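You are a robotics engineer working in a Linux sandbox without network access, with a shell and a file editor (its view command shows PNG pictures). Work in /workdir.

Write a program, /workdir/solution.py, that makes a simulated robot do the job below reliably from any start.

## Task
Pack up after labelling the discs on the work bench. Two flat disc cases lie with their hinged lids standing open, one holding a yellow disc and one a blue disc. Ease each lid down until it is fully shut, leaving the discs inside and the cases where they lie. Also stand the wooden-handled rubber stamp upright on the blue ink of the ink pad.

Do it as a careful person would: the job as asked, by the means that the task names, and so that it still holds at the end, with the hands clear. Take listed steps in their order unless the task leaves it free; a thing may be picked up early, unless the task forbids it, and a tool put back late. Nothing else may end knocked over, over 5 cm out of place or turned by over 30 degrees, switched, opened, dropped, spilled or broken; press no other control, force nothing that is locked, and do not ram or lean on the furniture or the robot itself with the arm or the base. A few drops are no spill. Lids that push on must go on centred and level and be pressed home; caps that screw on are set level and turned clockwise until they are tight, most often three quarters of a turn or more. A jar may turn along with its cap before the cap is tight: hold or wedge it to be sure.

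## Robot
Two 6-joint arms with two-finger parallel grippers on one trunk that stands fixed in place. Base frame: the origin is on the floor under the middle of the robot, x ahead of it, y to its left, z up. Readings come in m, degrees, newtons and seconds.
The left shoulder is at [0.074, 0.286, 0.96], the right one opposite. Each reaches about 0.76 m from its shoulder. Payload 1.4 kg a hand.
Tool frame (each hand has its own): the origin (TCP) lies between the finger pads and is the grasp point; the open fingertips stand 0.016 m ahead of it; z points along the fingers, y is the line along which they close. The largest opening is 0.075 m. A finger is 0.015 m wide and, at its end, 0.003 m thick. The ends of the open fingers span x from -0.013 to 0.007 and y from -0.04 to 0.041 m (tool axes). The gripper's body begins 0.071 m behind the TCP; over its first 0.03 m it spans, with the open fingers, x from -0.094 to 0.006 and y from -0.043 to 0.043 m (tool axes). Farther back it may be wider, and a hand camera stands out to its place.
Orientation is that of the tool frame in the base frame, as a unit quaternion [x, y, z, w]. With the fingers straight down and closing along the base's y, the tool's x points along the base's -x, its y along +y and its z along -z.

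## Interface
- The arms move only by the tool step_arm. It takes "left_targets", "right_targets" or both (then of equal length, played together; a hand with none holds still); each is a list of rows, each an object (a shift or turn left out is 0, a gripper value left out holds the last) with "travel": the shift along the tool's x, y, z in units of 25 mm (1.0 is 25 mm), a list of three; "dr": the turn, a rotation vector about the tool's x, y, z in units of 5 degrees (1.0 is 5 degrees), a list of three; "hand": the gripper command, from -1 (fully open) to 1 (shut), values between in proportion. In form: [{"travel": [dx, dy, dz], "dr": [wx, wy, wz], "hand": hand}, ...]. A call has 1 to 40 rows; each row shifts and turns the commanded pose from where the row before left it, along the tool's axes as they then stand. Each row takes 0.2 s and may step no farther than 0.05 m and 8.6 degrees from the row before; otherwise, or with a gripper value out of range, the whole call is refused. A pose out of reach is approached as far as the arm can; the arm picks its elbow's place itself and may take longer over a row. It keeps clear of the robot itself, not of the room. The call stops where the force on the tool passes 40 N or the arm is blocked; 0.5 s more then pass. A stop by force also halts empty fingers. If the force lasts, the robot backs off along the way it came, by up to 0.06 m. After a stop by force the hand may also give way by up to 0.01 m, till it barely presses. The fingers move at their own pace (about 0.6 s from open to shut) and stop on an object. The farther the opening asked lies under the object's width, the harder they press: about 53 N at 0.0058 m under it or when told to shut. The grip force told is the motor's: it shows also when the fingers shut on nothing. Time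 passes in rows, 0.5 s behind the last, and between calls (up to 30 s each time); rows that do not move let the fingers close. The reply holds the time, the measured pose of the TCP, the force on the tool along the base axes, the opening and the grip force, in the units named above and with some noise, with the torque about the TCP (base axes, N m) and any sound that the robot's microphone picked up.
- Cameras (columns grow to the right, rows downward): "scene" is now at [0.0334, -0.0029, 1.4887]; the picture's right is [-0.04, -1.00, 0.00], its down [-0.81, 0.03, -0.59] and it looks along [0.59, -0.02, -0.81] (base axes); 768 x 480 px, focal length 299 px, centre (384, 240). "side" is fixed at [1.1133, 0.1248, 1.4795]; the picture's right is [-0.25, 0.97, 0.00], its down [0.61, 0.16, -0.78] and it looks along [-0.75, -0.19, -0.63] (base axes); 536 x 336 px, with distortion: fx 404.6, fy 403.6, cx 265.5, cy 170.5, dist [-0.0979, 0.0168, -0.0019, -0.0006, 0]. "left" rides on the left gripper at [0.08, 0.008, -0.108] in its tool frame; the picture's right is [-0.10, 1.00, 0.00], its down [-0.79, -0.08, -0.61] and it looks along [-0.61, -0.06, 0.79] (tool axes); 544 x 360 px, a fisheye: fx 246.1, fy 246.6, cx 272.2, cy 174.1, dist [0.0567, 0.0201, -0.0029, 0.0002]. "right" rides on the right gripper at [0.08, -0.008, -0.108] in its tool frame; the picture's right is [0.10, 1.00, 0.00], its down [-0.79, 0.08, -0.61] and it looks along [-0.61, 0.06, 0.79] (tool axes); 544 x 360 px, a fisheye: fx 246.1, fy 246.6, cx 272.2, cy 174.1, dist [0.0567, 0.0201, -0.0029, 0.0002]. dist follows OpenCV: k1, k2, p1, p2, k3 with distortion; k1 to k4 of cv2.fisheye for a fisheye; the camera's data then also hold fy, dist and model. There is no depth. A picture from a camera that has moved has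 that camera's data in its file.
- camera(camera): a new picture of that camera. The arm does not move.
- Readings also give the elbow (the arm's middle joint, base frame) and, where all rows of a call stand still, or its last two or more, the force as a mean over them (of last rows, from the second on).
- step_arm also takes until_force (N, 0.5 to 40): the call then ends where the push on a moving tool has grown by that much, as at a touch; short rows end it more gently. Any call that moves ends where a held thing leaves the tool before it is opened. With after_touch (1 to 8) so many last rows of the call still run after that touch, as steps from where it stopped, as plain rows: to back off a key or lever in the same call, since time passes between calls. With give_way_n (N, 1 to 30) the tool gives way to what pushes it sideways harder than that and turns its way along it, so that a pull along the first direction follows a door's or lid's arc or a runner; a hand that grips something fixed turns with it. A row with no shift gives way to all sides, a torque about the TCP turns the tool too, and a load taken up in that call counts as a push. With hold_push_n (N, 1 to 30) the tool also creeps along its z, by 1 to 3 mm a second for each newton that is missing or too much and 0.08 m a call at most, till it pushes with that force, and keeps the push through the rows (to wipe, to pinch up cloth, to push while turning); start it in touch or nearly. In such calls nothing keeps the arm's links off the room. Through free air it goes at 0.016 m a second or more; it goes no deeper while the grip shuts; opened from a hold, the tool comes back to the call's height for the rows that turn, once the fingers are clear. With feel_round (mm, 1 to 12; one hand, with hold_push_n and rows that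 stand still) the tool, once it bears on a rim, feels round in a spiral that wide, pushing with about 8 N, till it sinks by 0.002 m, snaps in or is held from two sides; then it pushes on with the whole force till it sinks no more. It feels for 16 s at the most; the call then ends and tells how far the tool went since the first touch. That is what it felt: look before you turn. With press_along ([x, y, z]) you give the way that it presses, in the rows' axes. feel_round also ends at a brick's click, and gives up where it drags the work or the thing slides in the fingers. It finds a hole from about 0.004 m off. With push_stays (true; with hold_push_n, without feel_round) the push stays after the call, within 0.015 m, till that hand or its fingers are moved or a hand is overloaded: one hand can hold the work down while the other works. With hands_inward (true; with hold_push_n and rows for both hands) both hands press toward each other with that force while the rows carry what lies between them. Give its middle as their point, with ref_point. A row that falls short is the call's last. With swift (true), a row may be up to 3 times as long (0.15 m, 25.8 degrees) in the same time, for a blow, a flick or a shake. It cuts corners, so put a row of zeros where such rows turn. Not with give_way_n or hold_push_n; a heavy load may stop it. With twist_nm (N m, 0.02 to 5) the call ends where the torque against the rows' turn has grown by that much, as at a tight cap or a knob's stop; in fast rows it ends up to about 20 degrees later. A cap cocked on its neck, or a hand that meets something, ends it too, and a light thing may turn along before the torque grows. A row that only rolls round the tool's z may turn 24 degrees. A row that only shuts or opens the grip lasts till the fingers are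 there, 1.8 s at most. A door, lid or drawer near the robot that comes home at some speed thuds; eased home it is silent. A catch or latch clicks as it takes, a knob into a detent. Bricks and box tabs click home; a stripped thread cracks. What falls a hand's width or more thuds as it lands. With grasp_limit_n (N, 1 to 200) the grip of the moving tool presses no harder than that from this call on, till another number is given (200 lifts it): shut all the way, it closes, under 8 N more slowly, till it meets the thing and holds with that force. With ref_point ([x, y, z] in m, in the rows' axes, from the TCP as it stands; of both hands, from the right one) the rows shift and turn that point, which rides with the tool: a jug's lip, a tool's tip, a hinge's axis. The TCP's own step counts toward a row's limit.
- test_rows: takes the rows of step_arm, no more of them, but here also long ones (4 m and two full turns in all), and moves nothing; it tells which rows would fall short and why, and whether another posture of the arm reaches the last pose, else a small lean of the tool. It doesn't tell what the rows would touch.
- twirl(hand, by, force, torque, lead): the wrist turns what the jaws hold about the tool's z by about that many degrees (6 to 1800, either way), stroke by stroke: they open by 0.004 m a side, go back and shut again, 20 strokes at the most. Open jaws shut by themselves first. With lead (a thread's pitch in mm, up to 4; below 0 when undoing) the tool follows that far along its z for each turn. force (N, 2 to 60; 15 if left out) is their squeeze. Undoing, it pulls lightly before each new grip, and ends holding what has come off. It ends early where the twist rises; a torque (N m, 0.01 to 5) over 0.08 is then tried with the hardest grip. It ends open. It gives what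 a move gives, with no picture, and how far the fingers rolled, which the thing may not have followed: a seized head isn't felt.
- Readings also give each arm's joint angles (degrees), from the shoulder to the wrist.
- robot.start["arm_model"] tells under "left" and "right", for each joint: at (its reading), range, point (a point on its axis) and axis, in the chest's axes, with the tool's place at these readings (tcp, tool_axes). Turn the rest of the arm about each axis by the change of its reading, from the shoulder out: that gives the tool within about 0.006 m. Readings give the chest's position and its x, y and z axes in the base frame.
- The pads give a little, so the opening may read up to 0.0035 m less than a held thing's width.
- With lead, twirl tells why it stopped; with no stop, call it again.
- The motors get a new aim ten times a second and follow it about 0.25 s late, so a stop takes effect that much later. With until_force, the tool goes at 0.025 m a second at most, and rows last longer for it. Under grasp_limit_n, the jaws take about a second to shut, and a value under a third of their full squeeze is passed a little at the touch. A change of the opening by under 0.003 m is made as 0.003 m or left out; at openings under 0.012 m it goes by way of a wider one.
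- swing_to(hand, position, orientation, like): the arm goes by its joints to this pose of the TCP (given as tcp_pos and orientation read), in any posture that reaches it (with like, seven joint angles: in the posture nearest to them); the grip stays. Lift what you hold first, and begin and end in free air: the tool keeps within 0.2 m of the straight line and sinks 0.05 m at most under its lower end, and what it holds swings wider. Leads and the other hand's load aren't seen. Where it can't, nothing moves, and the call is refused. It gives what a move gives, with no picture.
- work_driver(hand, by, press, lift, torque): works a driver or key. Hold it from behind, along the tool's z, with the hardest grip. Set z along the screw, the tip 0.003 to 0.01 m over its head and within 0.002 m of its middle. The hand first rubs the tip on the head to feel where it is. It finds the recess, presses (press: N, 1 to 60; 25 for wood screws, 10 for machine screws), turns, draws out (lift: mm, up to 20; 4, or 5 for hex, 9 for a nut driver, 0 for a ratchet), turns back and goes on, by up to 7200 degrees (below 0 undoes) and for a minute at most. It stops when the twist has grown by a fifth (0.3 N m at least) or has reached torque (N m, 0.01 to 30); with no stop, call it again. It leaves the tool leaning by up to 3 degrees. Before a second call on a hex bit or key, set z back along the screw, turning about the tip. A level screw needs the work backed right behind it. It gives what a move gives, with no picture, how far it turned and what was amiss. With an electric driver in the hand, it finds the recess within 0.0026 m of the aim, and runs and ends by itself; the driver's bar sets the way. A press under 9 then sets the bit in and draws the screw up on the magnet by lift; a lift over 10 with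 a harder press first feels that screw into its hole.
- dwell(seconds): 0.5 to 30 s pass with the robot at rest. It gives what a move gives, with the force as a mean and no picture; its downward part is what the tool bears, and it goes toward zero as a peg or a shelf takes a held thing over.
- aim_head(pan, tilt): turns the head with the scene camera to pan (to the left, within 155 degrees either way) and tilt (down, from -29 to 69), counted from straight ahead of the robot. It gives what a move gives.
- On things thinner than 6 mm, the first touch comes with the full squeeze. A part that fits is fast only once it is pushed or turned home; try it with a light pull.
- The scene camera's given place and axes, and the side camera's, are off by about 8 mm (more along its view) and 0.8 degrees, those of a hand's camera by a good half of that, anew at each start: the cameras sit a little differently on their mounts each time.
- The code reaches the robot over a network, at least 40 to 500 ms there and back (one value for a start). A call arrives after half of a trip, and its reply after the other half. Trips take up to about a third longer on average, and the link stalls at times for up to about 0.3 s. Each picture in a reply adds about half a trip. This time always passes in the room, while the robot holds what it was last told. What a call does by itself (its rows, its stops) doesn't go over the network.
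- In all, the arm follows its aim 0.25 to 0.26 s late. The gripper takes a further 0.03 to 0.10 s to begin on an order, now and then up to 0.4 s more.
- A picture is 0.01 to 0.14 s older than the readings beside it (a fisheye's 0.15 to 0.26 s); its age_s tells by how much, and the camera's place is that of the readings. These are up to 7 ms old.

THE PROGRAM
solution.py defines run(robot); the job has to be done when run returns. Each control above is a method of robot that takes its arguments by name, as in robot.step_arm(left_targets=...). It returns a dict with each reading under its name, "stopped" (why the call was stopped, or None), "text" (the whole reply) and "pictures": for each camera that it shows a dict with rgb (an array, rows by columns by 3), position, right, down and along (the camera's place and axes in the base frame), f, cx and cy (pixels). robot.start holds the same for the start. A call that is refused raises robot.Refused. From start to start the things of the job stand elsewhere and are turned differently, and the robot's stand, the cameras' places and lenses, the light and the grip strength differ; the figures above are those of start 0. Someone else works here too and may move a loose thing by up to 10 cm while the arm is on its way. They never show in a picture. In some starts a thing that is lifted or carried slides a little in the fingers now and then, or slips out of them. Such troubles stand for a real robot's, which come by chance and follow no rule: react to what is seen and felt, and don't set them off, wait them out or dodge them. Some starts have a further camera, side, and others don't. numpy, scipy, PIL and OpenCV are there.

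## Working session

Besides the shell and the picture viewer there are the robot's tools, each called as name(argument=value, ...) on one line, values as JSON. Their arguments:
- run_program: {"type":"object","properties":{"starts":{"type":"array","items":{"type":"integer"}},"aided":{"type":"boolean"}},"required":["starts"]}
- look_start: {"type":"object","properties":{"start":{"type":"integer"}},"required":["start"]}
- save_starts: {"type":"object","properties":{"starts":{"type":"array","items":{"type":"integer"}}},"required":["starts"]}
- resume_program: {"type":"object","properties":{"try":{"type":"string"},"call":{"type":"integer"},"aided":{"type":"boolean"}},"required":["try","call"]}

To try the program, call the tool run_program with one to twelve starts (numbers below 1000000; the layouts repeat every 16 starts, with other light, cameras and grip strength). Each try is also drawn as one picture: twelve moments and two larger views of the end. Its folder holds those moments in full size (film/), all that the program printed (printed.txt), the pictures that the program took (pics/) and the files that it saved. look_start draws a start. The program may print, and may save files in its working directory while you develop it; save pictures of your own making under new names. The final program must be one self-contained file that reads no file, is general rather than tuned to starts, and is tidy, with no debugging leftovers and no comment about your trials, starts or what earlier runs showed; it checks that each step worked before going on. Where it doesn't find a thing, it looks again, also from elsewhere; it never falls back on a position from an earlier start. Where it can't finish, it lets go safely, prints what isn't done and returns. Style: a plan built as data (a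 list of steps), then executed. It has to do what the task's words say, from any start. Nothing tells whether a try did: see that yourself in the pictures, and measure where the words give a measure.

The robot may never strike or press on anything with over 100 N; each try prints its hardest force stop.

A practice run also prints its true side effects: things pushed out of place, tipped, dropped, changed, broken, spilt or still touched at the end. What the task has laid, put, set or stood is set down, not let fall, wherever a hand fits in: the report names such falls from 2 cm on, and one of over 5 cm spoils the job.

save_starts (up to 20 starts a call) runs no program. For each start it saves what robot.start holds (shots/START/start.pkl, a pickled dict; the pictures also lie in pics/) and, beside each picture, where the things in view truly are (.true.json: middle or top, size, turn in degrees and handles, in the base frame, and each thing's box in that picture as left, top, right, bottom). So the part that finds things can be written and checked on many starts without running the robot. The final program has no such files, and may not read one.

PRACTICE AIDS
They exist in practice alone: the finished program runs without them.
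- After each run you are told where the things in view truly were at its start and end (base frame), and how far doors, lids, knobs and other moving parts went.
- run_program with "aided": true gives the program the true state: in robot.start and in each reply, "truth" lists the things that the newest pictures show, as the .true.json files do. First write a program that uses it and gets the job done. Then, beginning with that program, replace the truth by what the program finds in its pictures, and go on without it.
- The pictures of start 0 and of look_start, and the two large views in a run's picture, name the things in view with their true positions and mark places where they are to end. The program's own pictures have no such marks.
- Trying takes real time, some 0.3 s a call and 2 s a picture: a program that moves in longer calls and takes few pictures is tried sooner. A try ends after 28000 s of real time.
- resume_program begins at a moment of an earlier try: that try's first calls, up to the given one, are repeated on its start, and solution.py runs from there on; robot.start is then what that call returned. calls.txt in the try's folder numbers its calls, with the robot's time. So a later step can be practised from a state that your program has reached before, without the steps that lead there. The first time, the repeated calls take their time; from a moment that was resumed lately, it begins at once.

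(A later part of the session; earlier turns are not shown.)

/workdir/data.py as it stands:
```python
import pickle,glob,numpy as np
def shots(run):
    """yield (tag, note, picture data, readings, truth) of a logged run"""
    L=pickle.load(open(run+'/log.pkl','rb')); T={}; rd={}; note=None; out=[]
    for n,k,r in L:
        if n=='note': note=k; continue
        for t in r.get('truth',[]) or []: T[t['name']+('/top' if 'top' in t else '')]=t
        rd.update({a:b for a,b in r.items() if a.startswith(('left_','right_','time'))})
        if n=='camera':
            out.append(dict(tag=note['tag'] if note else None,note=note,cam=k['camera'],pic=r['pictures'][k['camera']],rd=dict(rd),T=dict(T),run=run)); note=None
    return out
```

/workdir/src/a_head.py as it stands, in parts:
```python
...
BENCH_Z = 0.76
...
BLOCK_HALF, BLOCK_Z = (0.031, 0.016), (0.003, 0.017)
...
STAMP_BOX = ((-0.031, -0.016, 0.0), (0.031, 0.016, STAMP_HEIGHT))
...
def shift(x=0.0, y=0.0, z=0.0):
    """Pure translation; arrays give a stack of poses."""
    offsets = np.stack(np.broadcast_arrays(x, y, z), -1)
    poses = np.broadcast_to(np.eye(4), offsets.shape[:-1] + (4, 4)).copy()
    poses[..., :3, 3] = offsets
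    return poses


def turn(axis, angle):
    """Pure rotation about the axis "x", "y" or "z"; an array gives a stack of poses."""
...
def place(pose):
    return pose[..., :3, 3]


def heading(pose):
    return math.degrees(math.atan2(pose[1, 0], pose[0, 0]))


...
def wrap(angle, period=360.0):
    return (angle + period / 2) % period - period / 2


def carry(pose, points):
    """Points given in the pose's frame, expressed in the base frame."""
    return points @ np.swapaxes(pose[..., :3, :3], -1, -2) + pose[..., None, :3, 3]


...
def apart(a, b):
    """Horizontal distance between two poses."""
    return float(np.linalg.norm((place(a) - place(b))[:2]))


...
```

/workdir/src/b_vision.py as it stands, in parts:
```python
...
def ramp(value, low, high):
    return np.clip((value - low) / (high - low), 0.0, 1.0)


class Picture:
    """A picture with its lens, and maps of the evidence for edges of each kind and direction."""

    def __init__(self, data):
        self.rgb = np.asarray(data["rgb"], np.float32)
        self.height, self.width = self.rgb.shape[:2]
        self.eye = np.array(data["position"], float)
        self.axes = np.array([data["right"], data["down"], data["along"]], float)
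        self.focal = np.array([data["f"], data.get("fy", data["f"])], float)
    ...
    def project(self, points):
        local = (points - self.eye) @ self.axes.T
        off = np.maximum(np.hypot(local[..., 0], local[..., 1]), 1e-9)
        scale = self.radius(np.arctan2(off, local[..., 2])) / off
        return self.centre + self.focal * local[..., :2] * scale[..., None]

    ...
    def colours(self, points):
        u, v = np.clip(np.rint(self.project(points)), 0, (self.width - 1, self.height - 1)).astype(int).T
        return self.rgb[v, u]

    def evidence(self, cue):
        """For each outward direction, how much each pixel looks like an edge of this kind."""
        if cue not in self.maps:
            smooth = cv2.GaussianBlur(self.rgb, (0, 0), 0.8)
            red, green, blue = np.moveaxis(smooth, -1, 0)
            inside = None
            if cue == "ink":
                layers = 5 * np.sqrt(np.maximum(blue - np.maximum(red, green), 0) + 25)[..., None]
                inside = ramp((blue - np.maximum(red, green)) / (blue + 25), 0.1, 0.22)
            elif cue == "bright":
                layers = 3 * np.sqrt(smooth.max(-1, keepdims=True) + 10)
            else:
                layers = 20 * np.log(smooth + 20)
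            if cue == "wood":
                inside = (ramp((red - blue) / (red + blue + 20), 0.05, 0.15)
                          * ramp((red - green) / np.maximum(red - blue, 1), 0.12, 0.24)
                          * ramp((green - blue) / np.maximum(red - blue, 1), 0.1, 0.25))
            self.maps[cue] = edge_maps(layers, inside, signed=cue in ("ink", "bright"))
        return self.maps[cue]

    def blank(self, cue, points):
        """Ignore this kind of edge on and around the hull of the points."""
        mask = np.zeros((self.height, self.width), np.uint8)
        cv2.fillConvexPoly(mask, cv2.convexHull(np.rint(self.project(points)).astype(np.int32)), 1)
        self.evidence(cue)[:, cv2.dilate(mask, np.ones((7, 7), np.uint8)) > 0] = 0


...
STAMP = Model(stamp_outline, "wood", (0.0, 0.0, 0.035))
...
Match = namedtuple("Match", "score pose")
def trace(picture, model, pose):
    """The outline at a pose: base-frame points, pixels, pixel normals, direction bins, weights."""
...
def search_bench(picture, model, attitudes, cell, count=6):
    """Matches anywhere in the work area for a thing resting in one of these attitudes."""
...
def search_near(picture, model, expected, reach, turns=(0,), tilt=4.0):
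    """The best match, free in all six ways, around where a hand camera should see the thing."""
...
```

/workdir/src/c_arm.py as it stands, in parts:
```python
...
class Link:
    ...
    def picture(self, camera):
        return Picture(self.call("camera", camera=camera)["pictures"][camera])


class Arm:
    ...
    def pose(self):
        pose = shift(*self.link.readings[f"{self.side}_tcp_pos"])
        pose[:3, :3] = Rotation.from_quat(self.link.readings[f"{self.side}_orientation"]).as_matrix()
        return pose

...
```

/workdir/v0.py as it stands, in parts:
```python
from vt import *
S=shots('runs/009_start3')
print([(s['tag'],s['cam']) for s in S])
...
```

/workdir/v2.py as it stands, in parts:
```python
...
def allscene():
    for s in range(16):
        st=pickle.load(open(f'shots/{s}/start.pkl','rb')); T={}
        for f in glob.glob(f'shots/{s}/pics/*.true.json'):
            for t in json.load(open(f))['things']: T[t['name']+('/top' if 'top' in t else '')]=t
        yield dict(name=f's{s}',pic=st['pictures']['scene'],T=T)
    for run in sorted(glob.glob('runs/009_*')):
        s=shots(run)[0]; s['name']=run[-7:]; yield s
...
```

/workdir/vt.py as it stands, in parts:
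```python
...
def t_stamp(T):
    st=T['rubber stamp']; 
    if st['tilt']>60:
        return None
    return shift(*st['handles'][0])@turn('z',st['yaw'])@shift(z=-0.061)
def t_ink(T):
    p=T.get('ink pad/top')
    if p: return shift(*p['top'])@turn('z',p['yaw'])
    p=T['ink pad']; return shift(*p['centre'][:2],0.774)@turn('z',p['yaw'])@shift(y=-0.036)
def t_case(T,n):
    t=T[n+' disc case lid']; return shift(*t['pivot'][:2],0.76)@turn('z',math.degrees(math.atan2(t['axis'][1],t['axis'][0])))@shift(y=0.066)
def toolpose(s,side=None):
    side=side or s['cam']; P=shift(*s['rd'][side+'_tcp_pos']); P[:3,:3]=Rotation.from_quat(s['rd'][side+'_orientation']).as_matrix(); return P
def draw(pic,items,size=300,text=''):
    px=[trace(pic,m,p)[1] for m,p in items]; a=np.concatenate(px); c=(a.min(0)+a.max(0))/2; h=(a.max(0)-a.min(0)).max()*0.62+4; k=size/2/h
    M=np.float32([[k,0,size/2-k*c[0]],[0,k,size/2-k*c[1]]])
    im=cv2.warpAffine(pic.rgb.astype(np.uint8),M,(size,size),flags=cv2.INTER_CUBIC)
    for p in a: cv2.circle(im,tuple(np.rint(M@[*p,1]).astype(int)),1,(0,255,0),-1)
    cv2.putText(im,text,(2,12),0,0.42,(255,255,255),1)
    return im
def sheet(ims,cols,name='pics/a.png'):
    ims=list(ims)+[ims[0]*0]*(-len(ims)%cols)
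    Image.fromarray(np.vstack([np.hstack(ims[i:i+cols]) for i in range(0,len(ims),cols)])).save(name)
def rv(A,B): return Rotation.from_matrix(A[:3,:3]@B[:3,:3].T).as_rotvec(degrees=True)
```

```bash
cd /workdir && sed -i 's/for s in range(16):/for s in [*range(16),*range(100,140)]:/' v2.py && cat > v5.py <<'E'
from v2 import *
ims=[]
for s in list(allscene())[16:56]:
    pic=Picture(s['pic']); T=s['T']
    tr=t_stamp(T); c=pic.project(place(tr)+[0,0,.03])
    k=4.; M=np.float32([[k,0,95-k*c[0]],[0,k,95-k*c[1]]])
    im=cv2.warpAffine(pic.rgb.astype(np.uint8),M,(190,190),flags=cv2.INTER_CUBIC); cv2.putText(im,s['name'],(2,12),0,0.42,(255,255,255),1); ims.append(im)
    print(s['name'],place(tr)[:2]*1000,round(heading(tr)),place(t_ink(T))[:2]*1000,round(heading(t_ink(T))),[ (1000*place(t_case(T,n))[:2],round(heading(t_case(T,n)))) for n in('mix','backup') if n+' disc case lid' in T])
sheet(ims,8)
E
python3 v5.py | sed 's/array//g' | awk 'NR%2==1'
```

```text
s100 [345.  82.] 171 [690. -42.] 82 [(([ 500., -220.]), 0), (([500., 130.]), 0)]
s102 [ 394. -119.] 149 [729. -66.] 19 [(([ 550., -220.]), 0), (([550., 130.]), 0)]
s104 [399. -96.] 81 [521. -56.] -82 [(([ 500., -220.]), 0), (([500., 130.]), 0)]
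s106 [342.  72.] 8 [542. -25.] -141 [(([ 500., -220.]), 0), (([500., 130.]), 0)]
s108 [417.  52.] 86 [687.  27.] 31 [(([ 500., -170.]), 0), (([500., 180.]), 0)]
s110 [433. -17.] -70 [571. -71.] -87 [(([ 500., -220.]), 0), (([500., 130.]), 0)]
s112 [330. -50.] 13 [ 643. -190.] -6 [(([ 500., -220.]), 0), (([500., 130.]), 0)]
s114 [342. -16.] -82 [716. -55.] -25 [(([ 550., -220.]), 0), (([550., 130.]), 0)]
s116 [345.  82.] 171 [690. -42.] 82 [(([ 500., -220.]), 0), (([500., 130.]), 0)]
s118 [ 394. -119.] 149 [729. -66.] 19 [(([ 550., -220.]), 0), (([550., 130.]), 0)]
s120 [399. -96.] 81 [521. -56.] -82 [(([ 500., -220.]), 0), (([500., 130.]), 0)]
s122 [342.  72.] 8 [542. -25.] -141 [(([ 500., -220.]), 0), (([500., 130.]), 0)]
s124 [417.  52.] 86 [687.  27.] 31 [(([ 500., -170.]), 0), (([500., 180.]), 0)]
s126 [433. -17.] -70 [571. -71.] -87 [(([ 500., -220.]), 0), (([500., 130.]), 0)]
s128 [330. -50.] 13 [ 643. -190.] -6 [(([ 500., -220.]), 0), (([500., 130.]), 0)]
s130 [342. -16.] -82 [716. -55.] -25 [(([ 550., -220.]), 0), (([550., 130.]), 0)]
s132 [345.  82.] 171 [690. -42.] 82 [(([ 500., -220.]), 0), (([500., 130.]), 0)]
s134 [ 394. -119.] 149 [729. -66.] 19 [(([ 550., -220.]), 0), (([550., 130.]), 0)]
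s136 [399. -96.] 81 [521. -56.] -82 [(([ 500., -220.]), 0), (([500., 130.]), 0)]
s138 [342.  72.] 8 [542. -25.] -141 [(([ 500., -220.]), 0), (([500., 130.]), 0)]
```

View /workdir/pics/a.png

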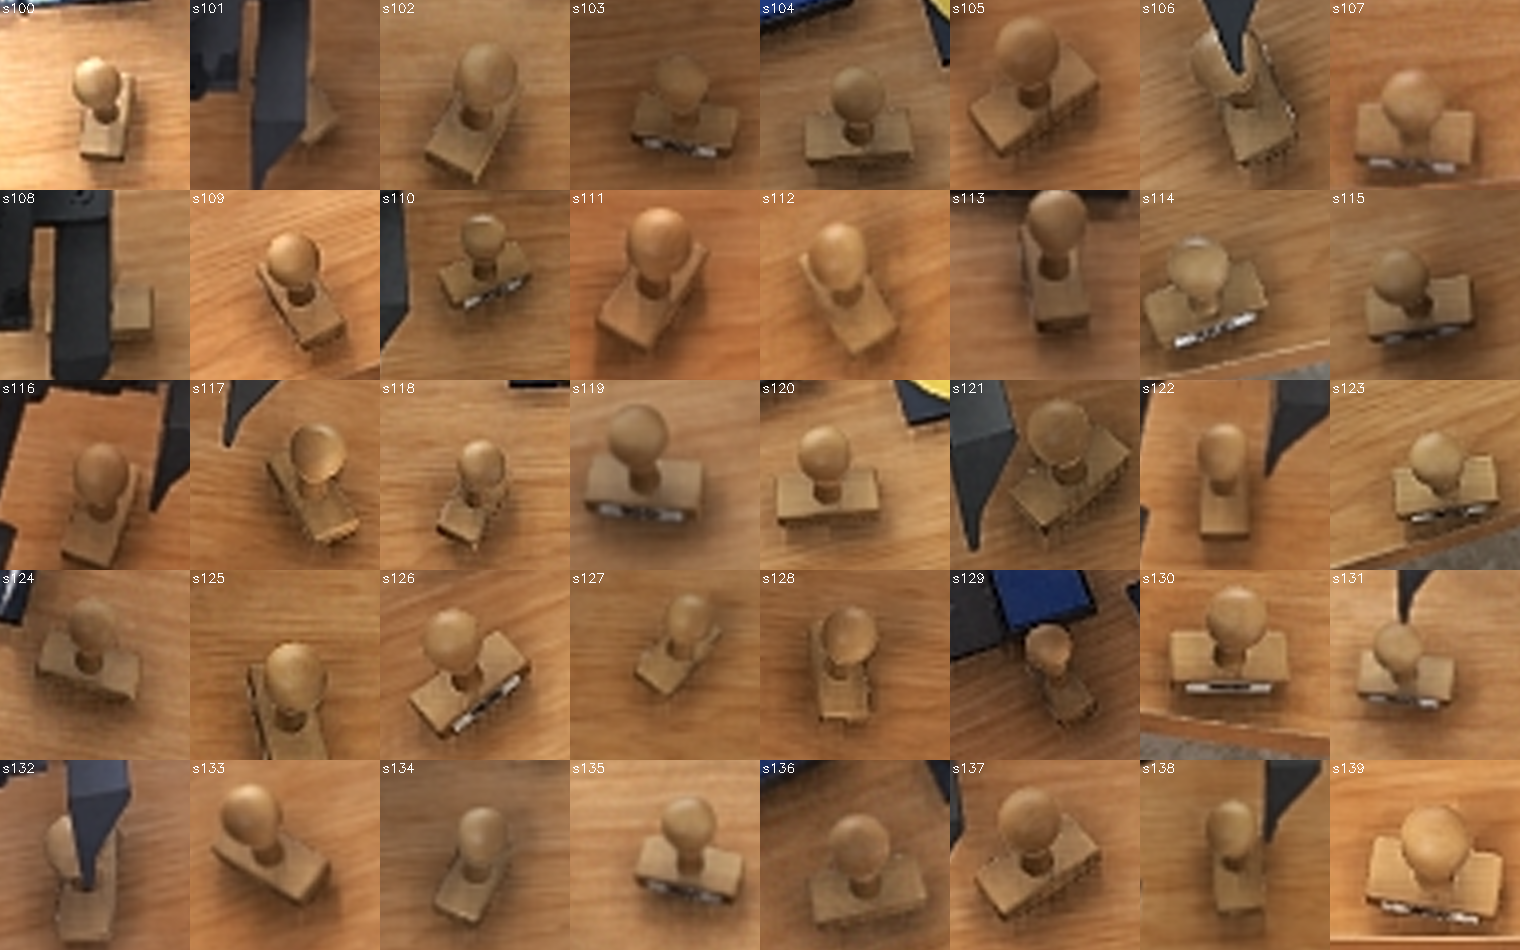

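```bash
cd /workdir && cat > v6.py <<'E'
from v2 import *
def stamp_distance(points):
    out=np.abs(points-(0,0,0.0085))-(*BLOCK_HALF,0.0085)
    block=np.linalg.norm(np.maximum(out,0),axis=-1)+np.minimum(out.max(-1),0)
    handle=np.hypot(np.hypot(points[...,0],points[...,1])[...,None],points[...,2,None]-HANDLE_Z)-HANDLE_R
    return np.minimum(block,handle.min(-1))
def render(picture,pose,n=31,half=0.05,steps=(0.006,0.016)):
    inv=np.linalg.inv(pose); middle=place(pose@shift(z=0.033))
    sight=middle-picture.eye; d=np.linalg.norm(sight)
    a=np.cross(sight,(0,1e-6,1)); b=np.cross(sight,a); a/=np.linalg.norm(a); b/=np.linalg.norm(b)
    u,v=(g.ravel() for g in np.meshgrid(*[np.linspace(-half,half,n)]*2))
    rays=sight+np.outer(u,a)+np.outer(v,b); rays/=np.linalg.norm(rays,axis=1,keepdims=True)
    floor=(BENCH_Z-picture.eye[2])/np.minimum(rays[:,2],-0.05)
    t=np.full(len(rays),d-0.06)
    for _ in range(16):
        t=np.minimum(t+stamp_distance(carry(inv,picture.eye+t[:,None]*rays)),floor)
    p=picture.eye+t[:,None]*rays
    ang=np.arange(6)*np.pi/3; sky=np.c_[0.7*np.cos(ang),0.7*np.sin(ang),np.full(6,0.7)]
    light=sum(np.clip(stamp_distance(carry(inv,p[:,None]+s*sky))/s,-0.3,0.7).mean(1) for s in steps)
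    return p,light,stamp_distance(carry(inv,p))
def woodness(c):
    r,g,b=np.moveaxis(np.log(c+8),-1,0)
    return ramp(r-b,0.1,0.25)*ramp(r-g,0.02,0.08)*ramp(g-b,0.05,0.12)*(1-ramp(g-b,0.7,0.9))
def feats(pic,m):
    p,l,dist=render(pic,m.pose); c=pic.colours(p); on=dist<0.001
    w=woodness(c); L=np.log(c.sum(1)+20); W=np.where(on,1,w)*(dist<0.04)+1e-6
    C=np.cov(l,L,aweights=W); ncc=C[0,1]/np.sqrt(C[0,0]*C[1,1]+1e-12)
    ch=np.log(c[:,1]+8)-np.log(c[:,0]+8); pale=np.average(ch,weights=on*w+1e-9)-np.average(ch,weights=~on*w+1e-9)
    _,px,_,bins,wt=trace(pic,STAMP,m.pose); u,v=np.clip(np.rint(px),0,(pic.width-1,pic.height-1)).astype(int).T
    e=pic.evidence('wood')[bins,v,u]; g=np.array([np.average(e,weights=wt*(bins//4==k)+1e-9) for k in range(6)])
    return m.score,ncc,w[on].mean(),pale,np.sort(g)[:3].mean()
if __name__=='__main__':
  R=[];ims=[]
  for s in allscene():
    pic=Picture(s['pic']); tr=t_stamp(s['T'])
    ms=search_bench(pic,STAMP,turn('z',np.arange(0,180,12.)),0.1,count=40)
    for m in ms: R.append((s['name'],apart(m.pose,tr),abs(wrap(heading(m.pose)-heading(tr),180)),*feats(pic,m)))
    if len(ims)<24:
        m=min(ms,key=lambda m:(apart(m.pose,tr)>0.03)-m.score); p,l,_=render(pic,m.pose)
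        ims+=[cv2.resize(np.dstack([np.clip(l.reshape(31,31)*110+70,0,255)]*3).astype(np.uint8),(155,155)),cv2.resize(pic.colours(p).reshape(31,31,3).astype(np.uint8),(155,155))]
  pickle.dump(R,open('R.pkl','wb')); sheet(ims,8)
E
time python3 v6.py; cat > v7.py <<'E'
import pickle,numpy as np
np.set_printoptions(precision=2,suppress=True,linewidth=200)
R=pickle.load(open('R.pkl','rb')); names=list(dict.fromkeys(r[0] for r in R))
for f,nm in((lambda a:a[:,2],'edge'),(lambda a:a[:,3],'ncc'),(lambda a:a[:,4],'wood'),(lambda a:a[:,5],'pale'),(lambda a:a[:,6],'bal'),(lambda a:(a[:,2]+a[:,3])*a[:,4],'sum'),(lambda a:(a[:,2]+a[:,3]+a[:,6])*a[:,4],'sum3')):
    t=[];o=[]
    for n in names:
        a=np.array([r[1:] for r in R if r[0]==n]); s=f(a); ok=a[:,0]<0.035
        t.append(s[ok].max() if ok.any() else -1); o.append(s[a[:,0]>0.06].max() if (a[:,0]>0.06).any() else -1)
    t=np.array(t);o=np.array(o);i=np.argsort(t)
    print(nm,'true',t[i][:14],np.median(t).round(2),[names[k] for k in i[:9]],'\n   false',np.sort(o)[::-1][:8],'wrong',[names[k] for k in np.where(o>t)[0]])
E
python3 v7.py
```

```text
edge true [0.25 0.29 0.34 0.35 0.36 0.37 0.38 0.38 0.38 0.39 0.39 0.39 0.4  0.4 ] 0.43 ['s108', 's101', 's106', 's127', 's103', 's132', 's118', 's1', 's14'] 
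   false [0.44 0.43 0.43 0.43 0.43 0.42 0.42 0.42] wrong ['s1', 's2', 's5', 's14', 's101', 's103', 's106', 's108', 's109', 's113', 's118', 's127', 's129', 's132', 's134', 's135', '_start2']
ncc true [0.13 0.15 0.15 0.31 0.32 0.33 0.35 0.39 0.43 0.44 0.44 0.46 0.48 0.48] 0.6 ['s101', 's129', 's108', 's139', 's1', '_start1', 's113', 'start12', 's12'] 
   false [0.52 0.47 0.44 0.44 0.44 0.44 0.43 0.43] wrong ['s1', 's11', 's101', 's108', 's129', '_start1']
wood true [0.92 0.95 0.97 0.98 0.98 0.98 0.98 0.99 0.99 0.99 0.99 0.99 0.99 0.99] 1.0 ['s108', 's114', 's7', 's109', '_start7', 's125', 's5', 's130', 's118'] 
   false [1. 1. 1. 1. 1. 1. 1. 1.] wrong ['s0', 's1', 's5', 's8', 's10', 's11', 's100', 's101', 's102', 's104', 's106', 's108', 's109', 's110', 's111', 's114', 's115', 's116', 's118', 's120', 's121', 's122', 's123', 's124', 's125', 's127', 's128', 's130', 's131', 's132', '_start1', 'start10', '_start7']
pale true [0.   0.01 0.02 0.02 0.02 0.02 0.02 0.02 0.03 0.03 0.03 0.03 0.03 0.03] 0.05 ['s108', 's101', 's8', '_start1', 's109', 's100', 's102', 's120', 's10'] 
   false [0.17 0.15 0.14 0.14 0.13 0.13 0.13 0.13] wrong ['s0', 's1', 's3', 's4', 's5', 's6', 's7', 's8', 's9', 's10', 's11', 's12', 's13', 's14', 's15', 's100', 's101', 's102', 's103', 's104', 's105', 's106', 's107', 's108', 's109', 's110', 's111', 's112', 's113', 's115', 's116', 's117', 's118', 's119', 's120', 's121', 's122', 's124', 's125', 's126', 's127', 's128', 's129', 's130', 's132', 's133', 's134', 's136', 's137', 's138', 's139', '_start1', 'start10', 'start12', '_start3', '_start4', '_start5', '_start7']
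bal true [0.14 0.15 0.17 0.18 0.22 0.22 0.22 0.24 0.25 0.25 0.26 0.27 0.29 0.29] 0.35 ['s108', 's132', 's101', 's103', 's122', 's15', '_start3', 's13', 's106'] 
   false [0.28 0.28 0.27 0.27 0.26 0.26 0.26 0.25] wrong ['s13', 's15', 's101', 's103', 's108', 's122', 's132', '_start3']
sum true [0.37 0.42 0.52 0.67 0.68 0.76 0.79 0.79 0.82 0.82 0.83 0.85 0.85 0.86] 1.02 ['s108', 's101', 's129', 's1', '_start1', 's113', 's139', 'start12', 's106'] 
   false [0.82 0.75 0.71 0.71 0.71 0.7  0.7  0.7 ] wrong ['s101', 's108', 's129']
sum3 true [0.49 0.58 0.85 0.93 0.95 1.02 1.04 1.05 1.09 1.13 1.13 1.16 1.16 1.16] 1.35 ['s108', 's101', 's129', 's132', 's1', 's103', '_start1', 's106', 's127'] 
   false [0.95 0.87 0.87 0.83 0.81 0.81 0.81 0.79] wrong ['s108']
real	2m26.382s
user	2m23.074s
sys	0m4.459s
```

View /workdir/pics/a.png

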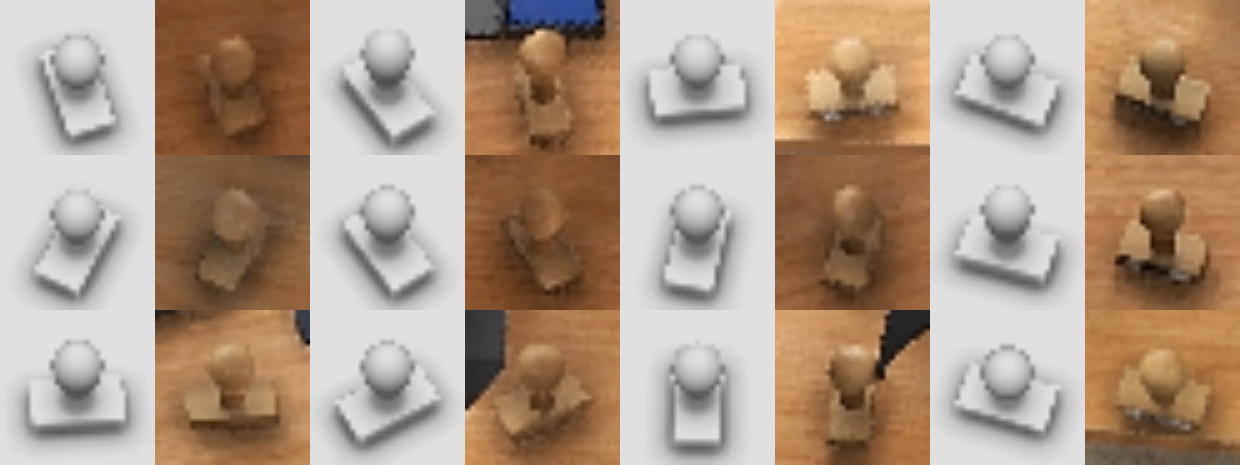

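```bash
cd /workdir && python3 - <<'E'
import re
p='src/b_vision.py'; s=open(p).read()
old=s[s.index('            if cue == "wood":'):s.index('            self.maps[cue] = edge_maps')]
s=s.replace(old,'''            if cue == "wood":
                inside = woodiness(smooth)
''')
s=s.replace('''class Picture:''','''def woodiness(rgb):
    """From 0 to 1: how much each colour is the beige of wood, neither grey nor full yellow."""
    red, green, blue = np.moveaxis(np.log(rgb + 8), -1, 0)
    return (ramp(red - blue, 0.1, 0.25) * ramp(red - green, 0.02, 0.08)
            * ramp(green - blue, 0.05, 0.12) * ramp(blue - green, -0.9, -0.7))


class Picture:''')
open(p,'w').write(s)
E
cat > v8.py <<'E'
from v2 import *
from multiprocessing import Pool
def f(s):
    pic=Picture(s['pic']); return [tuple(m) for m in search_bench(pic,STAMP,turn('z',np.arange(0,180,12.)),0.1,count=30)]
if __name__=='__main__':
    cv2.setNumThreads(1)
    pickle.dump(Pool(2).map(f,list(allscene())),open('M.pkl','wb'))
E
time OMP_NUM_THREADS=1 python3 v8.py
cat > v9.py <<'E'
from v6 import *
M=pickle.load(open('M.pkl','rb')); X=[];Y=[]
ang=np.arange(6)*np.pi/3; sky=np.c_[0.7*np.cos(ang),0.7*np.sin(ang),np.full(6,0.7)]
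for s,ms in zip(allscene(),M):
    if s['name'] in('s101','s108','s132','s106','s1','s129'): continue
    pic=Picture(s['pic']); tr=t_stamp(s['T']); m=Match(*min(ms,key=lambda m:(apart(m[1],tr)>0.03)-m[0]))
    p,l,d=render(pic,m.pose); inv=np.linalg.inv(m.pose); c=pic.colours(p); k=(woodiness(c)>0.9)&(d<0.04)
    F=[d<0.001]+[np.clip(stamp_distance(carry(inv,p[:,None]+s*sky))/s,-0.3,0.7).mean(1) for s in(0.006,0.016,0.03)]+[np.clip(stamp_distance(carry(inv,p+(0,0,s)))/s,-0.3,0.7) for s in(0.01,0.025)]+[np.exp(-np.maximum(d,0)/0.015)]
    F=np.array(F,float).T[k]; L=np.log(c.sum(1)+20)[k]; X.append(F-F.mean(0)); Y.append(L-L.mean())
X=np.concatenate(X);Y=np.concatenate(Y); np.set_printoptions(precision=2)
for cols in([1,2],[0,1,2],[2,6],[0,2,6],[1,2,6],[0,1,2,3,6],[2,5,6],[0,1,2,3,4,5,6]):
    w=np.linalg.lstsq(X[:,cols],Y,rcond=None)[0]; print(cols,w,np.corrcoef(X[:,cols]@w,Y)[0,1])
E
python3 v9.py
```

```text
[1, 2] [0.19 0.66] 0.5837640038023445
[0, 1, 2] [0.02 0.23 0.65] 0.5850347086196543
[2, 6] [0.84 0.02] 0.577129226137228
[0, 2, 6] [-0.09  0.94  0.15] 0.5825040812391667
[1, 2, 6] [0.22 0.7  0.05] 0.5864398923622751
[0, 1, 2, 3, 6] [-0.04  0.39  0.25  0.71  0.11] 0.6103348149592142
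[2, 5, 6] [ 0.91 -0.08  0.02] 0.57870929521283
[0, 1, 2, 3, 4, 5, 6] [-0.08  0.72  0.39  0.88 -0.38 -0.06  0.19] 0.623139298747879
real	0m55.759s
user	1m44.416s
sys	0m4.039s
```

```bash
cd /workdir && cat > v10.py <<'E'
from v6 import *
M=pickle.load(open('M.pkl','rb'))
def feats(pic,m):
    p,l,dist=render(pic,m.pose,steps=(0.01,0.03)); c=pic.colours(p); on=dist<0.001
    w=woodiness(c); L=np.log(c.sum(1)+20); L=np.clip(L-np.median(L[on]),-0.5,0.5)
    we=cv2.erode(np.where(on,1,w).reshape(31,31),np.ones((5,5))).ravel()
    W=np.where(on,1,we)*(dist<0.04)+1e-6
    C=np.cov(l,L,aweights=W); ncc=C[0,1]/np.sqrt(C[0,0]*C[1,1]+1e-12)
    ch=np.log(c[:,1]+8)-np.log(c[:,0]+8); pale=np.average(ch,weights=on*w+1e-9)-np.average(ch,weights=~on*we+1e-9)
    _,px,_,bins,wt=trace(pic,STAMP,m.pose); u,v=np.clip(np.rint(px),0,(pic.width-1,pic.height-1)).astype(int).T
    e=pic.evidence('wood')[bins,v,u]; g=np.array([np.average(e,weights=wt*(bins//4==k)+1e-9) for k in range(6)])
    return m.score,ncc,w[on].mean(),pale,np.sort(g)[:3].mean()
R=[]
for s,ms in zip(allscene(),M):
    pic=Picture(s['pic']); tr=t_stamp(s['T'])
    for m in ms: m=Match(*m); R.append((s['name'],apart(m.pose,tr),abs(wrap(heading(m.pose)-heading(tr),180)),*feats(pic,m)))
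pickle.dump(R,open('R.pkl','wb'))
for n in dict.fromkeys(r[0] for r in R):
    a=np.array([r[1:] for r in R if r[0]==n]); b=a[((a[:,2]+a[:,3]+a[:,6])*a[:,4]).argmax()]
    if b[1]>8: print(n,b.round(2).tolist())
E
python3 v10.py; python3 v7.py | grep -v "^wood" | cut -c1-260
```

```text
s101 [0.03, 38.16, 0.3, 0.36, 1.0, 0.03, 0.14]
s108 [0.23, 82.86, 0.25, 0.47, 0.99, -0.02, 0.03]
s109 [0.01, 15.15, 0.39, 0.7, 0.96, 0.02, 0.38]
s127 [0.02, 18.65, 0.35, 0.59, 0.99, 0.04, 0.23]
edge true [0.25 0.3  0.34 0.35 0.36 0.37 0.38 0.38 0.39 0.39 0.39 0.39 0.4  0.4 ] 0.43 ['s108', 's101', 's106', 's127', 's103', 's132', 's1', 's118', 's14'] 
   false [0.46 0.44 0.43 0.43 0.43 0.42 0.42 0.41] wrong ['s14', 's101', 's108', 's113', 's127', 's132']
ncc true [0.32 0.36 0.38 0.46 0.47 0.5  0.52 0.54 0.56 0.57 0.58 0.58 0.59 0.59] 0.68 ['s139', 's101', 's108', 's11', 's129', 's123', 's2', 's114', 's13'] 
   false [0.57 0.56 0.54 0.53 0.53 0.53 0.51 0.49] wrong ['s11', 's108', 's139']
   false [1. 1. 1. 1. 1. 1. 1. 1.] wrong ['s1', 's2', 's5', 's8', 's9', 's10', 's14', 's102', 's104', 's109', 's110', 's111', 's114', 's115', 's116', 's118', 's120', 's121', 's122', 's124', 's125', 's127', 's128', 's130', 's131', 's132', '_start1', 'start10', 
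pale true [0.01 0.02 0.02 0.02 0.02 0.02 0.03 0.03 0.03 0.03 0.03 0.03 0.03 0.03] 0.05 ['s108', 's8', 's109', 's102', 's120', 's10', 's100', '_start1', 's1'] 
   false [0.17 0.16 0.14 0.14 0.14 0.14 0.14 0.13] wrong ['s0', 's1', 's4', 's5', 's7', 's9', 's10', 's13', 's15', 's101', 's102', 's103', 's104', 's105', 's106', 's108', 's109', 's111', 's112', 's114', 's116', 's119', 's120', 's123', 's125', 's126', 's128', '
bal true [0.13 0.17 0.17 0.21 0.22 0.22 0.23 0.23 0.24 0.26 0.26 0.27 0.29 0.29] 0.35 ['s108', 's101', 's132', 's103', '_start3', 's15', 's125', 's122', 's13'] 
   false [0.27 0.26 0.25 0.24 0.23 0.23 0.23 0.22] wrong ['s15', 's108', 's132', '_start3']
sum true [0.62 0.66 0.8  0.84 0.86 0.88 0.88 0.89 0.9  0.9  0.93 0.94 0.94 0.96] 1.07 ['s108', 's101', 's139', 's132', 's129', '_start2', 's123', 's106', 's11'] 
   false [0.86 0.86 0.84 0.82 0.77 0.77 0.76 0.76] wrong ['s108']
sum3 true [0.74 0.81 0.94 1.11 1.13 1.16 1.19 1.19 1.19 1.2  1.21 1.24 1.24 1.28] 1.4 ['s108', 's101', 's132', 's103', 's106', 's127', 's129', 's139', '_start2'] 
   false [1.02 0.98 0.9  0.89 0.88 0.88 0.88 0.87] wrong ['s108']
```

```bash
cd /workdir && cat > v11.py <<'E'
from vt import *
ims=[]
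for run in ['runs/009_start3','runs/009_start12','runs/009_start7','runs/009_start5']:
    S=shots(run)
    for tag in sys.argv[1:]:
        s=[s for s in S if s['tag']==tag][-1]; im=cv2.resize(s['pic']['rgb'],(384,254),interpolation=cv2.INTER_AREA); cv2.putText(im,run[-7:]+' '+tag,(2,12),0,0.42,(255,255,0),1); ims.append(im)
sheet(ims,4)
E
python3 v11.py lid_hover pre0 over after
```

```text
(no output)
```

View /workdir/pics/a.png

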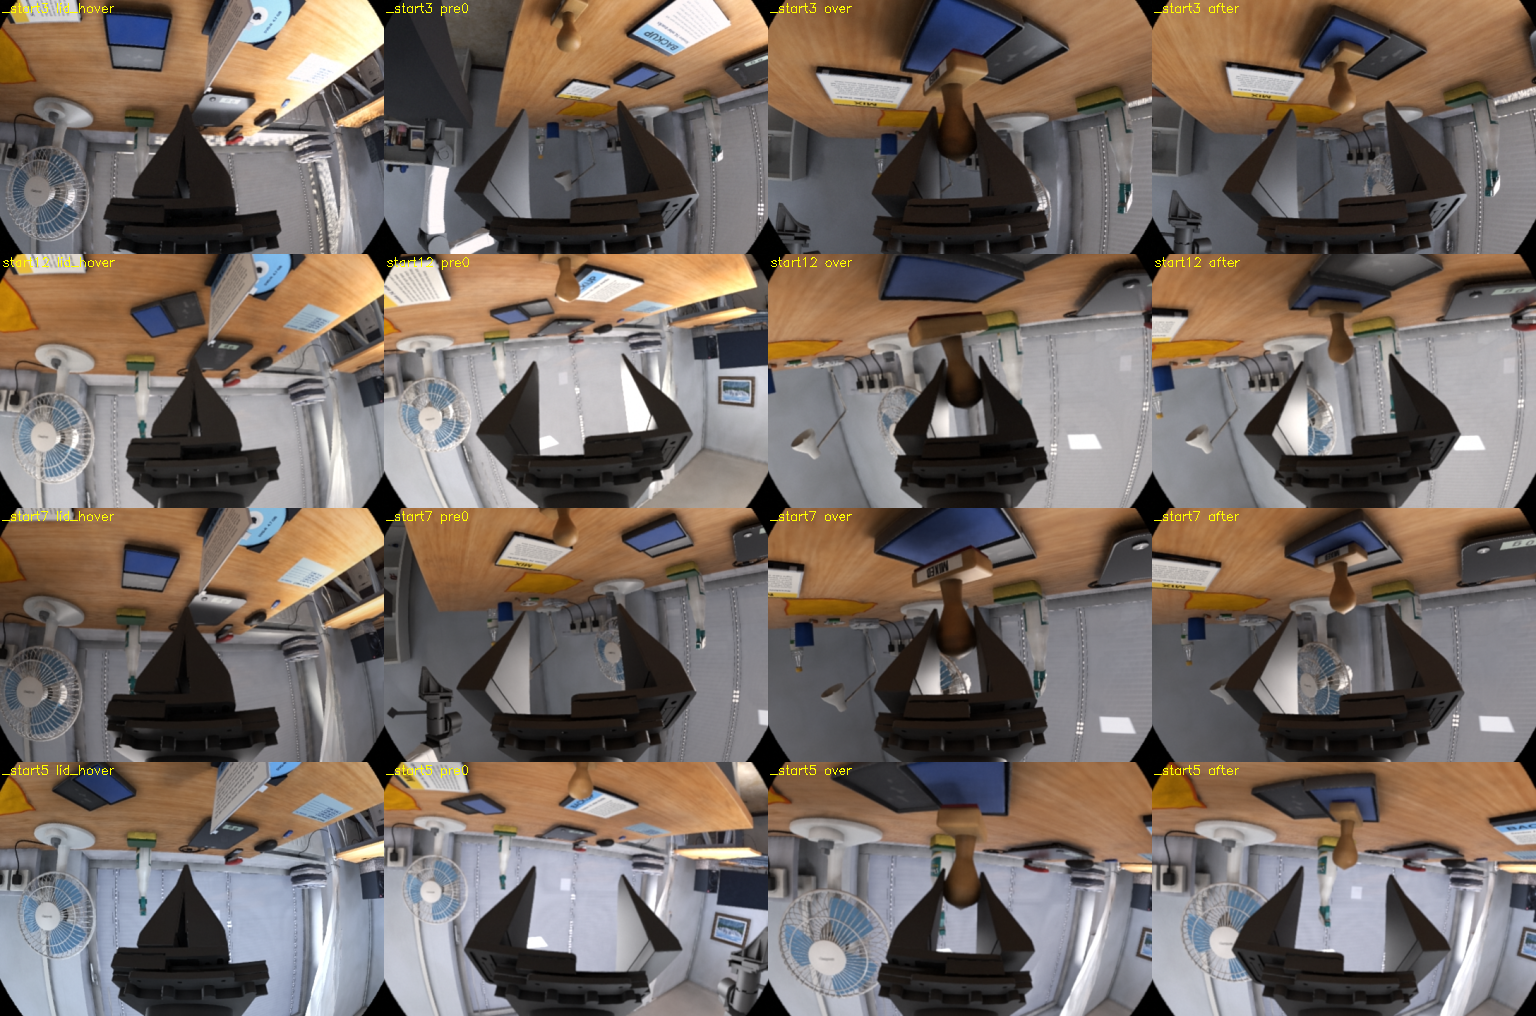

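```bash
cd /workdir && cat > v12.py <<'E'
from vt import *
from itertools import product
ims=[]
corn=np.array(list(product(*zip(*STAMP_BOX))))
for run in sorted(glob.glob('runs/009_*')):
    for s in shots(run):
        if s['tag'] in('before','over','down','after'):
            tr=t_stamp(s['T']); ti=t_ink(s['T'])
            if tr is None or 'start4' in run: continue
            pic=Picture(s['pic']); t=time.time()
            tool=toolpose(s)
            exp=tr
            m=search_near(pic,STAMP,shift(0.003,-0.003,0.003)@exp@turn('z',4),0.012,(0,),tilt=6)
            pic.blank('ink',carry(m.pose,corn*(1,1,.25)))
            k=search_near(pic,INK,shift(-0.006,0.008,0.0)@ti@turn('z',3),0.025,(-6,0,6))
            kit=place(np.linalg.inv(tool)@m.pose@shift(z=0.061))*1000
            z=tool[:3,2].copy(); z[2]=0; z/=np.linalg.norm(z); F=np.array([z,np.cross((0,0,1),z),(0,0,1)])
            st=s['T']['rubber stamp']; sole=2*np.array(st['centre'])-np.array(st['handles'][0]); sole=np.array(st['centre'])+(np.array(st['centre'])-st['handles'][0])*0
            rel=np.linalg.inv(k.pose)@m.pose@shift(z=.039); true=np.linalg.inv(ti)@shift(*st['centre'])
            e=F@ti[:3,:3]@(place(rel)-place(true))*1000
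            print(run[-7:],'%-6s'%s['tag'],'%.2f %.2f'%(m.score,k.score),'kit',kit,'relerr',e,'inkerr',F@(place(k.pose)-place(ti))*1000,F@rv(k.pose,ti),'st',F@rv(m.pose,tr),st['tilt'])
            ims.append(draw(pic,[(STAMP,m.pose),(INK,k.pose)],256,run[-7:]+' %.2f %.2f'%(m.score,k.score)))
sheet(ims,6)
E
python3 v12.py
```

```text
_start1 before 0.49 0.28 kit [-10.3   4.3   9.7] relerr [ 22.6   3.5 -13.8] inkerr [-9.1  1.5 10.5] [ 0.6 -2.8 -3.6] st [ 1.7  6.2 -5.2] 5
_start1 over   0.45 0.45 kit [-10.6   4.3  10.8] relerr [ 18.5   1.9 -15.5] inkerr [-3.7  7.7  8.9] [ 0.1 -2.4 -3.3] st [ 1.7  5.6 -5.2] 5
_start1 down   0.45 0.65 kit [-9.8  1.   3.9] relerr [ 19.7   3.3 -10.2] inkerr [-8.4  6.6  7. ] [ 2.1 -2.7 -3.8] st [ 7.4 -2.  -3.3] 6
_start1 after  0.61 0.66 kit [-13.1   9.6  77.3] relerr [ 23.7   2.9 -16.2] inkerr [-12.2   7.2  14.9] [ 2.  -2.4 -3.4] st [ 3.2 -2.7 -3.1] 0
start10 before 0.50 0.60 kit [-16.4  -4.9   2. ] relerr [ 21.2  11.1 -14.1] inkerr [ -6.1 -13.   17.9] [ 1.8 -0.1 -2.9] st [ 4.4  0.2 -2. ] 2
start10 over   0.51 0.57 kit [-20.3  -3.9   4.2] relerr [13.8  2.1 -5.2] inkerr [2.6 0.1 8.6] [ 3.6 -2.3 -2.4] st [3.5 4.9 0.7] 2
start10 down   0.48 0.54 kit [-22.2  -4.5   5.8] relerr [13.7 -0.4 -3.2] inkerr [2.5 0.3 6.9] [ 3.2 -1.6 -3. ] st [4.9 6.  2. ] 3
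start10 after  0.50 0.56 kit [-23.8   1.6  82.6] relerr [18.8  0.6 -8.5] inkerr [-0.9  1.4 10.6] [ 3.5 -2.3 -3. ] st [2.  6.8 0.9] 0
start12 before 0.55 0.32 kit [-20.5  -1.8  11. ] relerr [ 9.7  2.3 -0.6] inkerr [11.5  4.1 -0.8] [-0.2  0.4  6.4] st [-3.8  1.9  7.8] 4
start12 over   0.55 0.69 kit [-19.1   0.3   2.9] relerr [11.7 -3.  -2.5] inkerr [ 3.1 -2.7  4. ] [-3.5 -0.3  2.8] st [-9.2  0.6  3. ] 7
start12 down   0.50 0.30 kit [-19.7  -0.1   3.9] relerr [13.3 -0.5 -1.5] inkerr [ 2.  -3.7  2.9] [-2.8  0.5  2. ] st [-8.7  0.2  1.5] 8
start12 after  0.61 0.42 kit [-25.7  -8.5  85.6] relerr [23.1 -2.1 -6.5] inkerr [-2.4 -2.1  5.5] [-3.1 -0.1  2.8] st [-1.5  2.7  1.5] 0
_start3 before 0.50 0.56 kit [-11.8  -5.1 -10.1] relerr [15.6  4.1 -8.6] inkerr [-14.8  -9.5  21.8] [ 1.9 -2.5  0.2] st [-1.3 -0.4  1.5] 4
_start3 over   0.46 0.47 kit [-14.9  -4.9  -8.1] relerr [10.6 -2.3 -5.6] inkerr [-8.7 -3.8 16.8] [0.8 0.1 0. ] st [-1.2 -1.1 -2.2] 4
_start3 down   0.44 0.48 kit [-15.  -5.  -8.] relerr [12.7 -0.2 -4.7] inkerr [-8.3 -5.3 13.6] [ 1.5 -2.4 -1.2] st [-1.2 -3.5 -1.7] 3
_start3 after  0.43 0.49 kit [-22.3  -5.4  68.9] relerr [ 19.2  -0.6 -10.6] inkerr [-12.1  -3.6  22.5] [ 0.7 -1.4 -2.1] st [ 2.2 -0.9  0.5] 0
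_start5 before 0.43 0.62 kit [-13.    3.6   8.3] relerr [20.6 -6.  -4.8] inkerr [-5.5  6.9  3.8] [-1.   1.   0.1] st [-1.  -2.8  0.7] 0
_start5 over   0.44 0.40 kit [-13.6   3.    8.6] relerr [16.4  0.4 -4.5] inkerr [-1.1  0.8  3.8] [0.  1.5 0.9] st [-0.5 -3.8  2.6] 0
_start5 down   0.45 0.50 kit [-14.4   3.6   9.6] relerr [14.   0.6 -2.4] inkerr [0.4 0.2 1.1] [-0.6  0.8  1. ] st [-1.4  0.1  1. ] 1
_start5 after  0.51 0.52 kit [-22.3   3.2  86.5] relerr [22.2  0.9 -6.6] inkerr [-5.2  0.8  4.1] [-0.5  0.5  1.3] st [ 0.3 -7.1  3. ] 0
_start7 before 0.58 0.57 kit [-5.4 -3.7 -2.2] relerr [12.3  3.8 -4.3] inkerr [-10.7  -7.    7.3] [ 1.  -1.7  2.2] st [-0.6 -2.3  1.3] 2
_start7 over   0.54 0.46 kit [-10.   -2.2   4.2] relerr [16.9  1.1 -7.1] inkerr [-9.2 -5.4  7.6] [ 1.6 -0.3  2.6] st [-2.9  1.5  0.1] 1
_start7 down   0.45 0.49 kit [-7.2 -3.  -3.2] relerr [11.4 -0.4 -3.1] inkerr [-8.8 -5.   4.5] [ 0.9 -1.5  2.1] st [-0.7 -3.6 -0.8] 1
_start7 after  0.48 0.53 kit [-16.2  -2.3  78.2] relerr [19.6 -1.  -8.9] inkerr [-14.7  -2.4  11.5] [ 1.1 -1.5  2.2] st [-0.3  2.2  4.5] 0
```

View /workdir/pics/a.png

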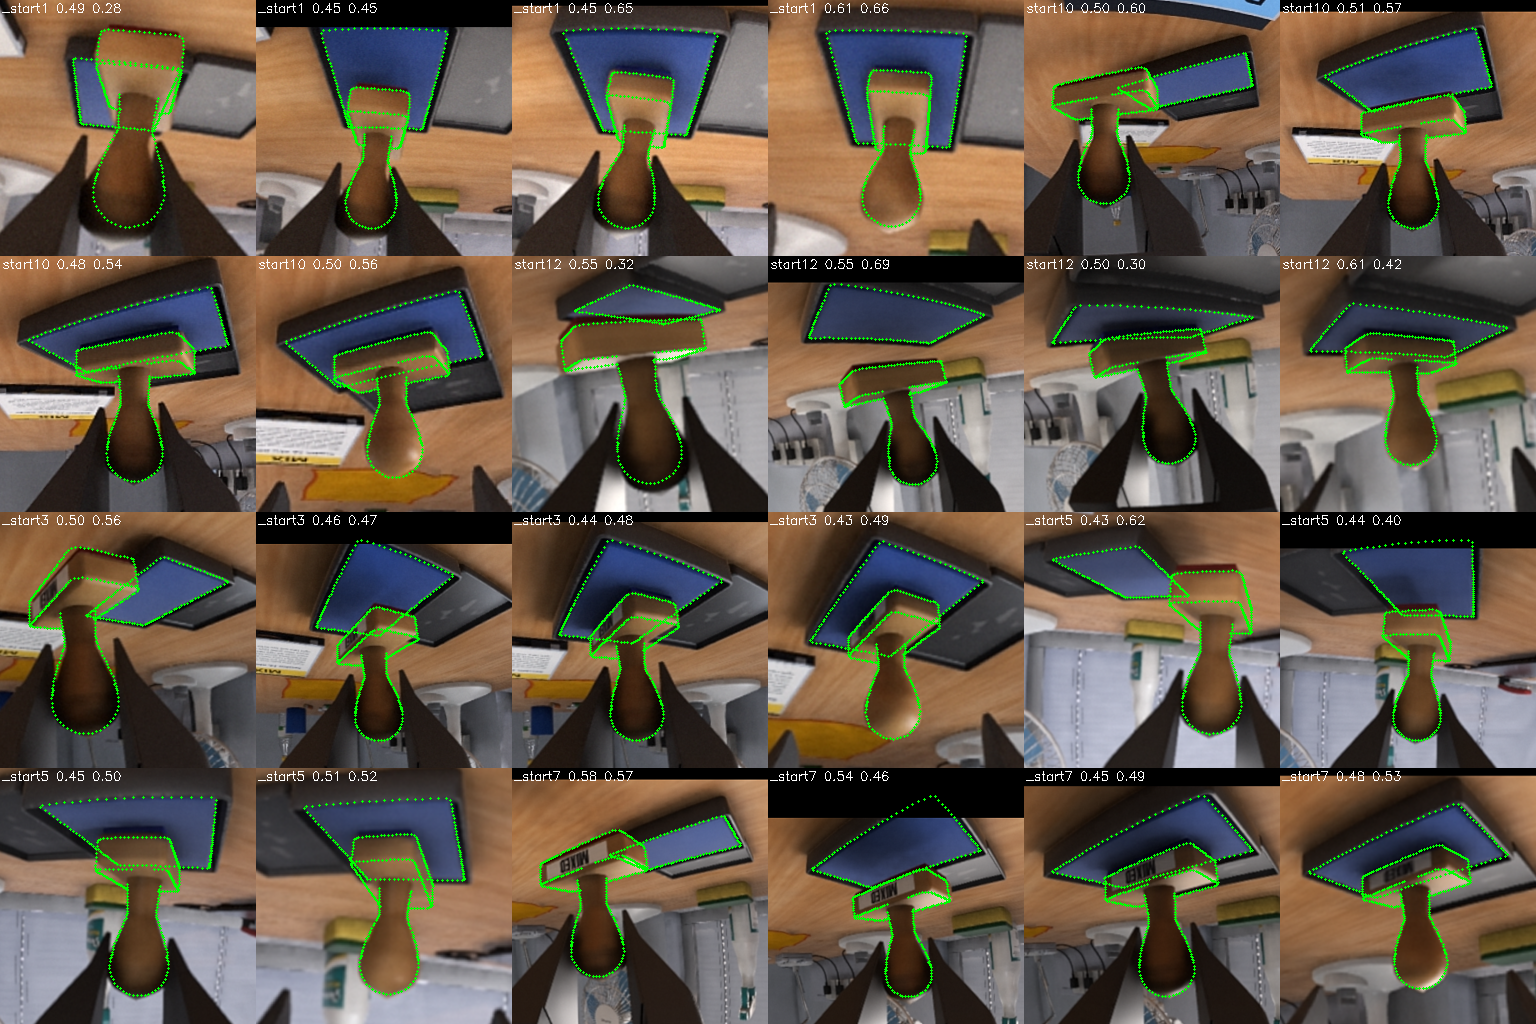

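```bash
cd /workdir && cat > v13.py <<'E'
from vt import *
ims=[]
for run in sorted(glob.glob('runs/009_*')):
    for s in shots(run):
        if s['tag'] in('after',):
            tr=t_stamp(s['T']); ti=t_ink(s['T'])
            if tr is None or 'start4' in run: continue
            pic=Picture(s['pic'])
            k=search_near(pic,INK,ti,0.025,(-6,0,6))
            print(s['T']['rubber stamp'],s['T'].get('ink pad/top'), {a:b for a,b in s['pic'].items() if a in('f','fy','cx','cy','dist')})
            ims.append(draw(pic,[(STAMP,k.pose@np.linalg.inv(ti)@tr),(INK,k.pose)],512,run[-7:]))
sheet(ims,3)
E
python3 v13.py | head -3
```

```text
{'name': 'rubber stamp', 'centre': [0.614, -0.098, 0.813], 'size': [0.062, 0.032, 0.078], 'yaw': 174.0, 'tilt': 0, 'foot_top_z': [0.774, 0.852], 'handles': [[0.614, -0.098, 0.835]]} {'name': 'ink pad', 'top': [0.613, -0.099, 0.774], 'size': [0.096, 0.058], 'yaw': -5.0} {'f': 246.1, 'cx': 272.2, 'cy': 174.1, 'fy': 246.6, 'dist': array([ 0.1,  0. , -0. ,  0. ])}
{'name': 'rubber stamp', 'centre': [0.547, -0.028, 0.813], 'size': [0.062, 0.032, 0.078], 'yaw': 39.0, 'tilt': 0, 'foot_top_z': [0.774, 0.852], 'handles': [[0.547, -0.028, 0.835]]} {'name': 'ink pad', 'top': [0.544, -0.027, 0.774], 'size': [0.096, 0.058], 'yaw': -140.0} {'f': 246.1, 'cx': 272.2, 'cy': 174.1, 'fy': 246.6, 'dist': array([ 0.1,  0. , -0. ,  0. ])}
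{'name': 'rubber stamp', 'centre': [0.686, 0.021, 0.813], 'size': [0.062, 0.032, 0.078], 'yaw': 29.0, 'tilt': 0, 'foot_top_z': [0.774, 0.852], 'handles': [[0.686, 0.021, 0.835]]} {'name': 'ink pad', 'top': [0.688, 0.028, 0.774], 'size': [0.096, 0.058], 'yaw': 29.0} {'f': 246.1, 'cx': 272.2, 'cy': 174.1, 'fy': 246.6, 'dist': array([ 0.1,  0. , -0. ,  0. ])}
```

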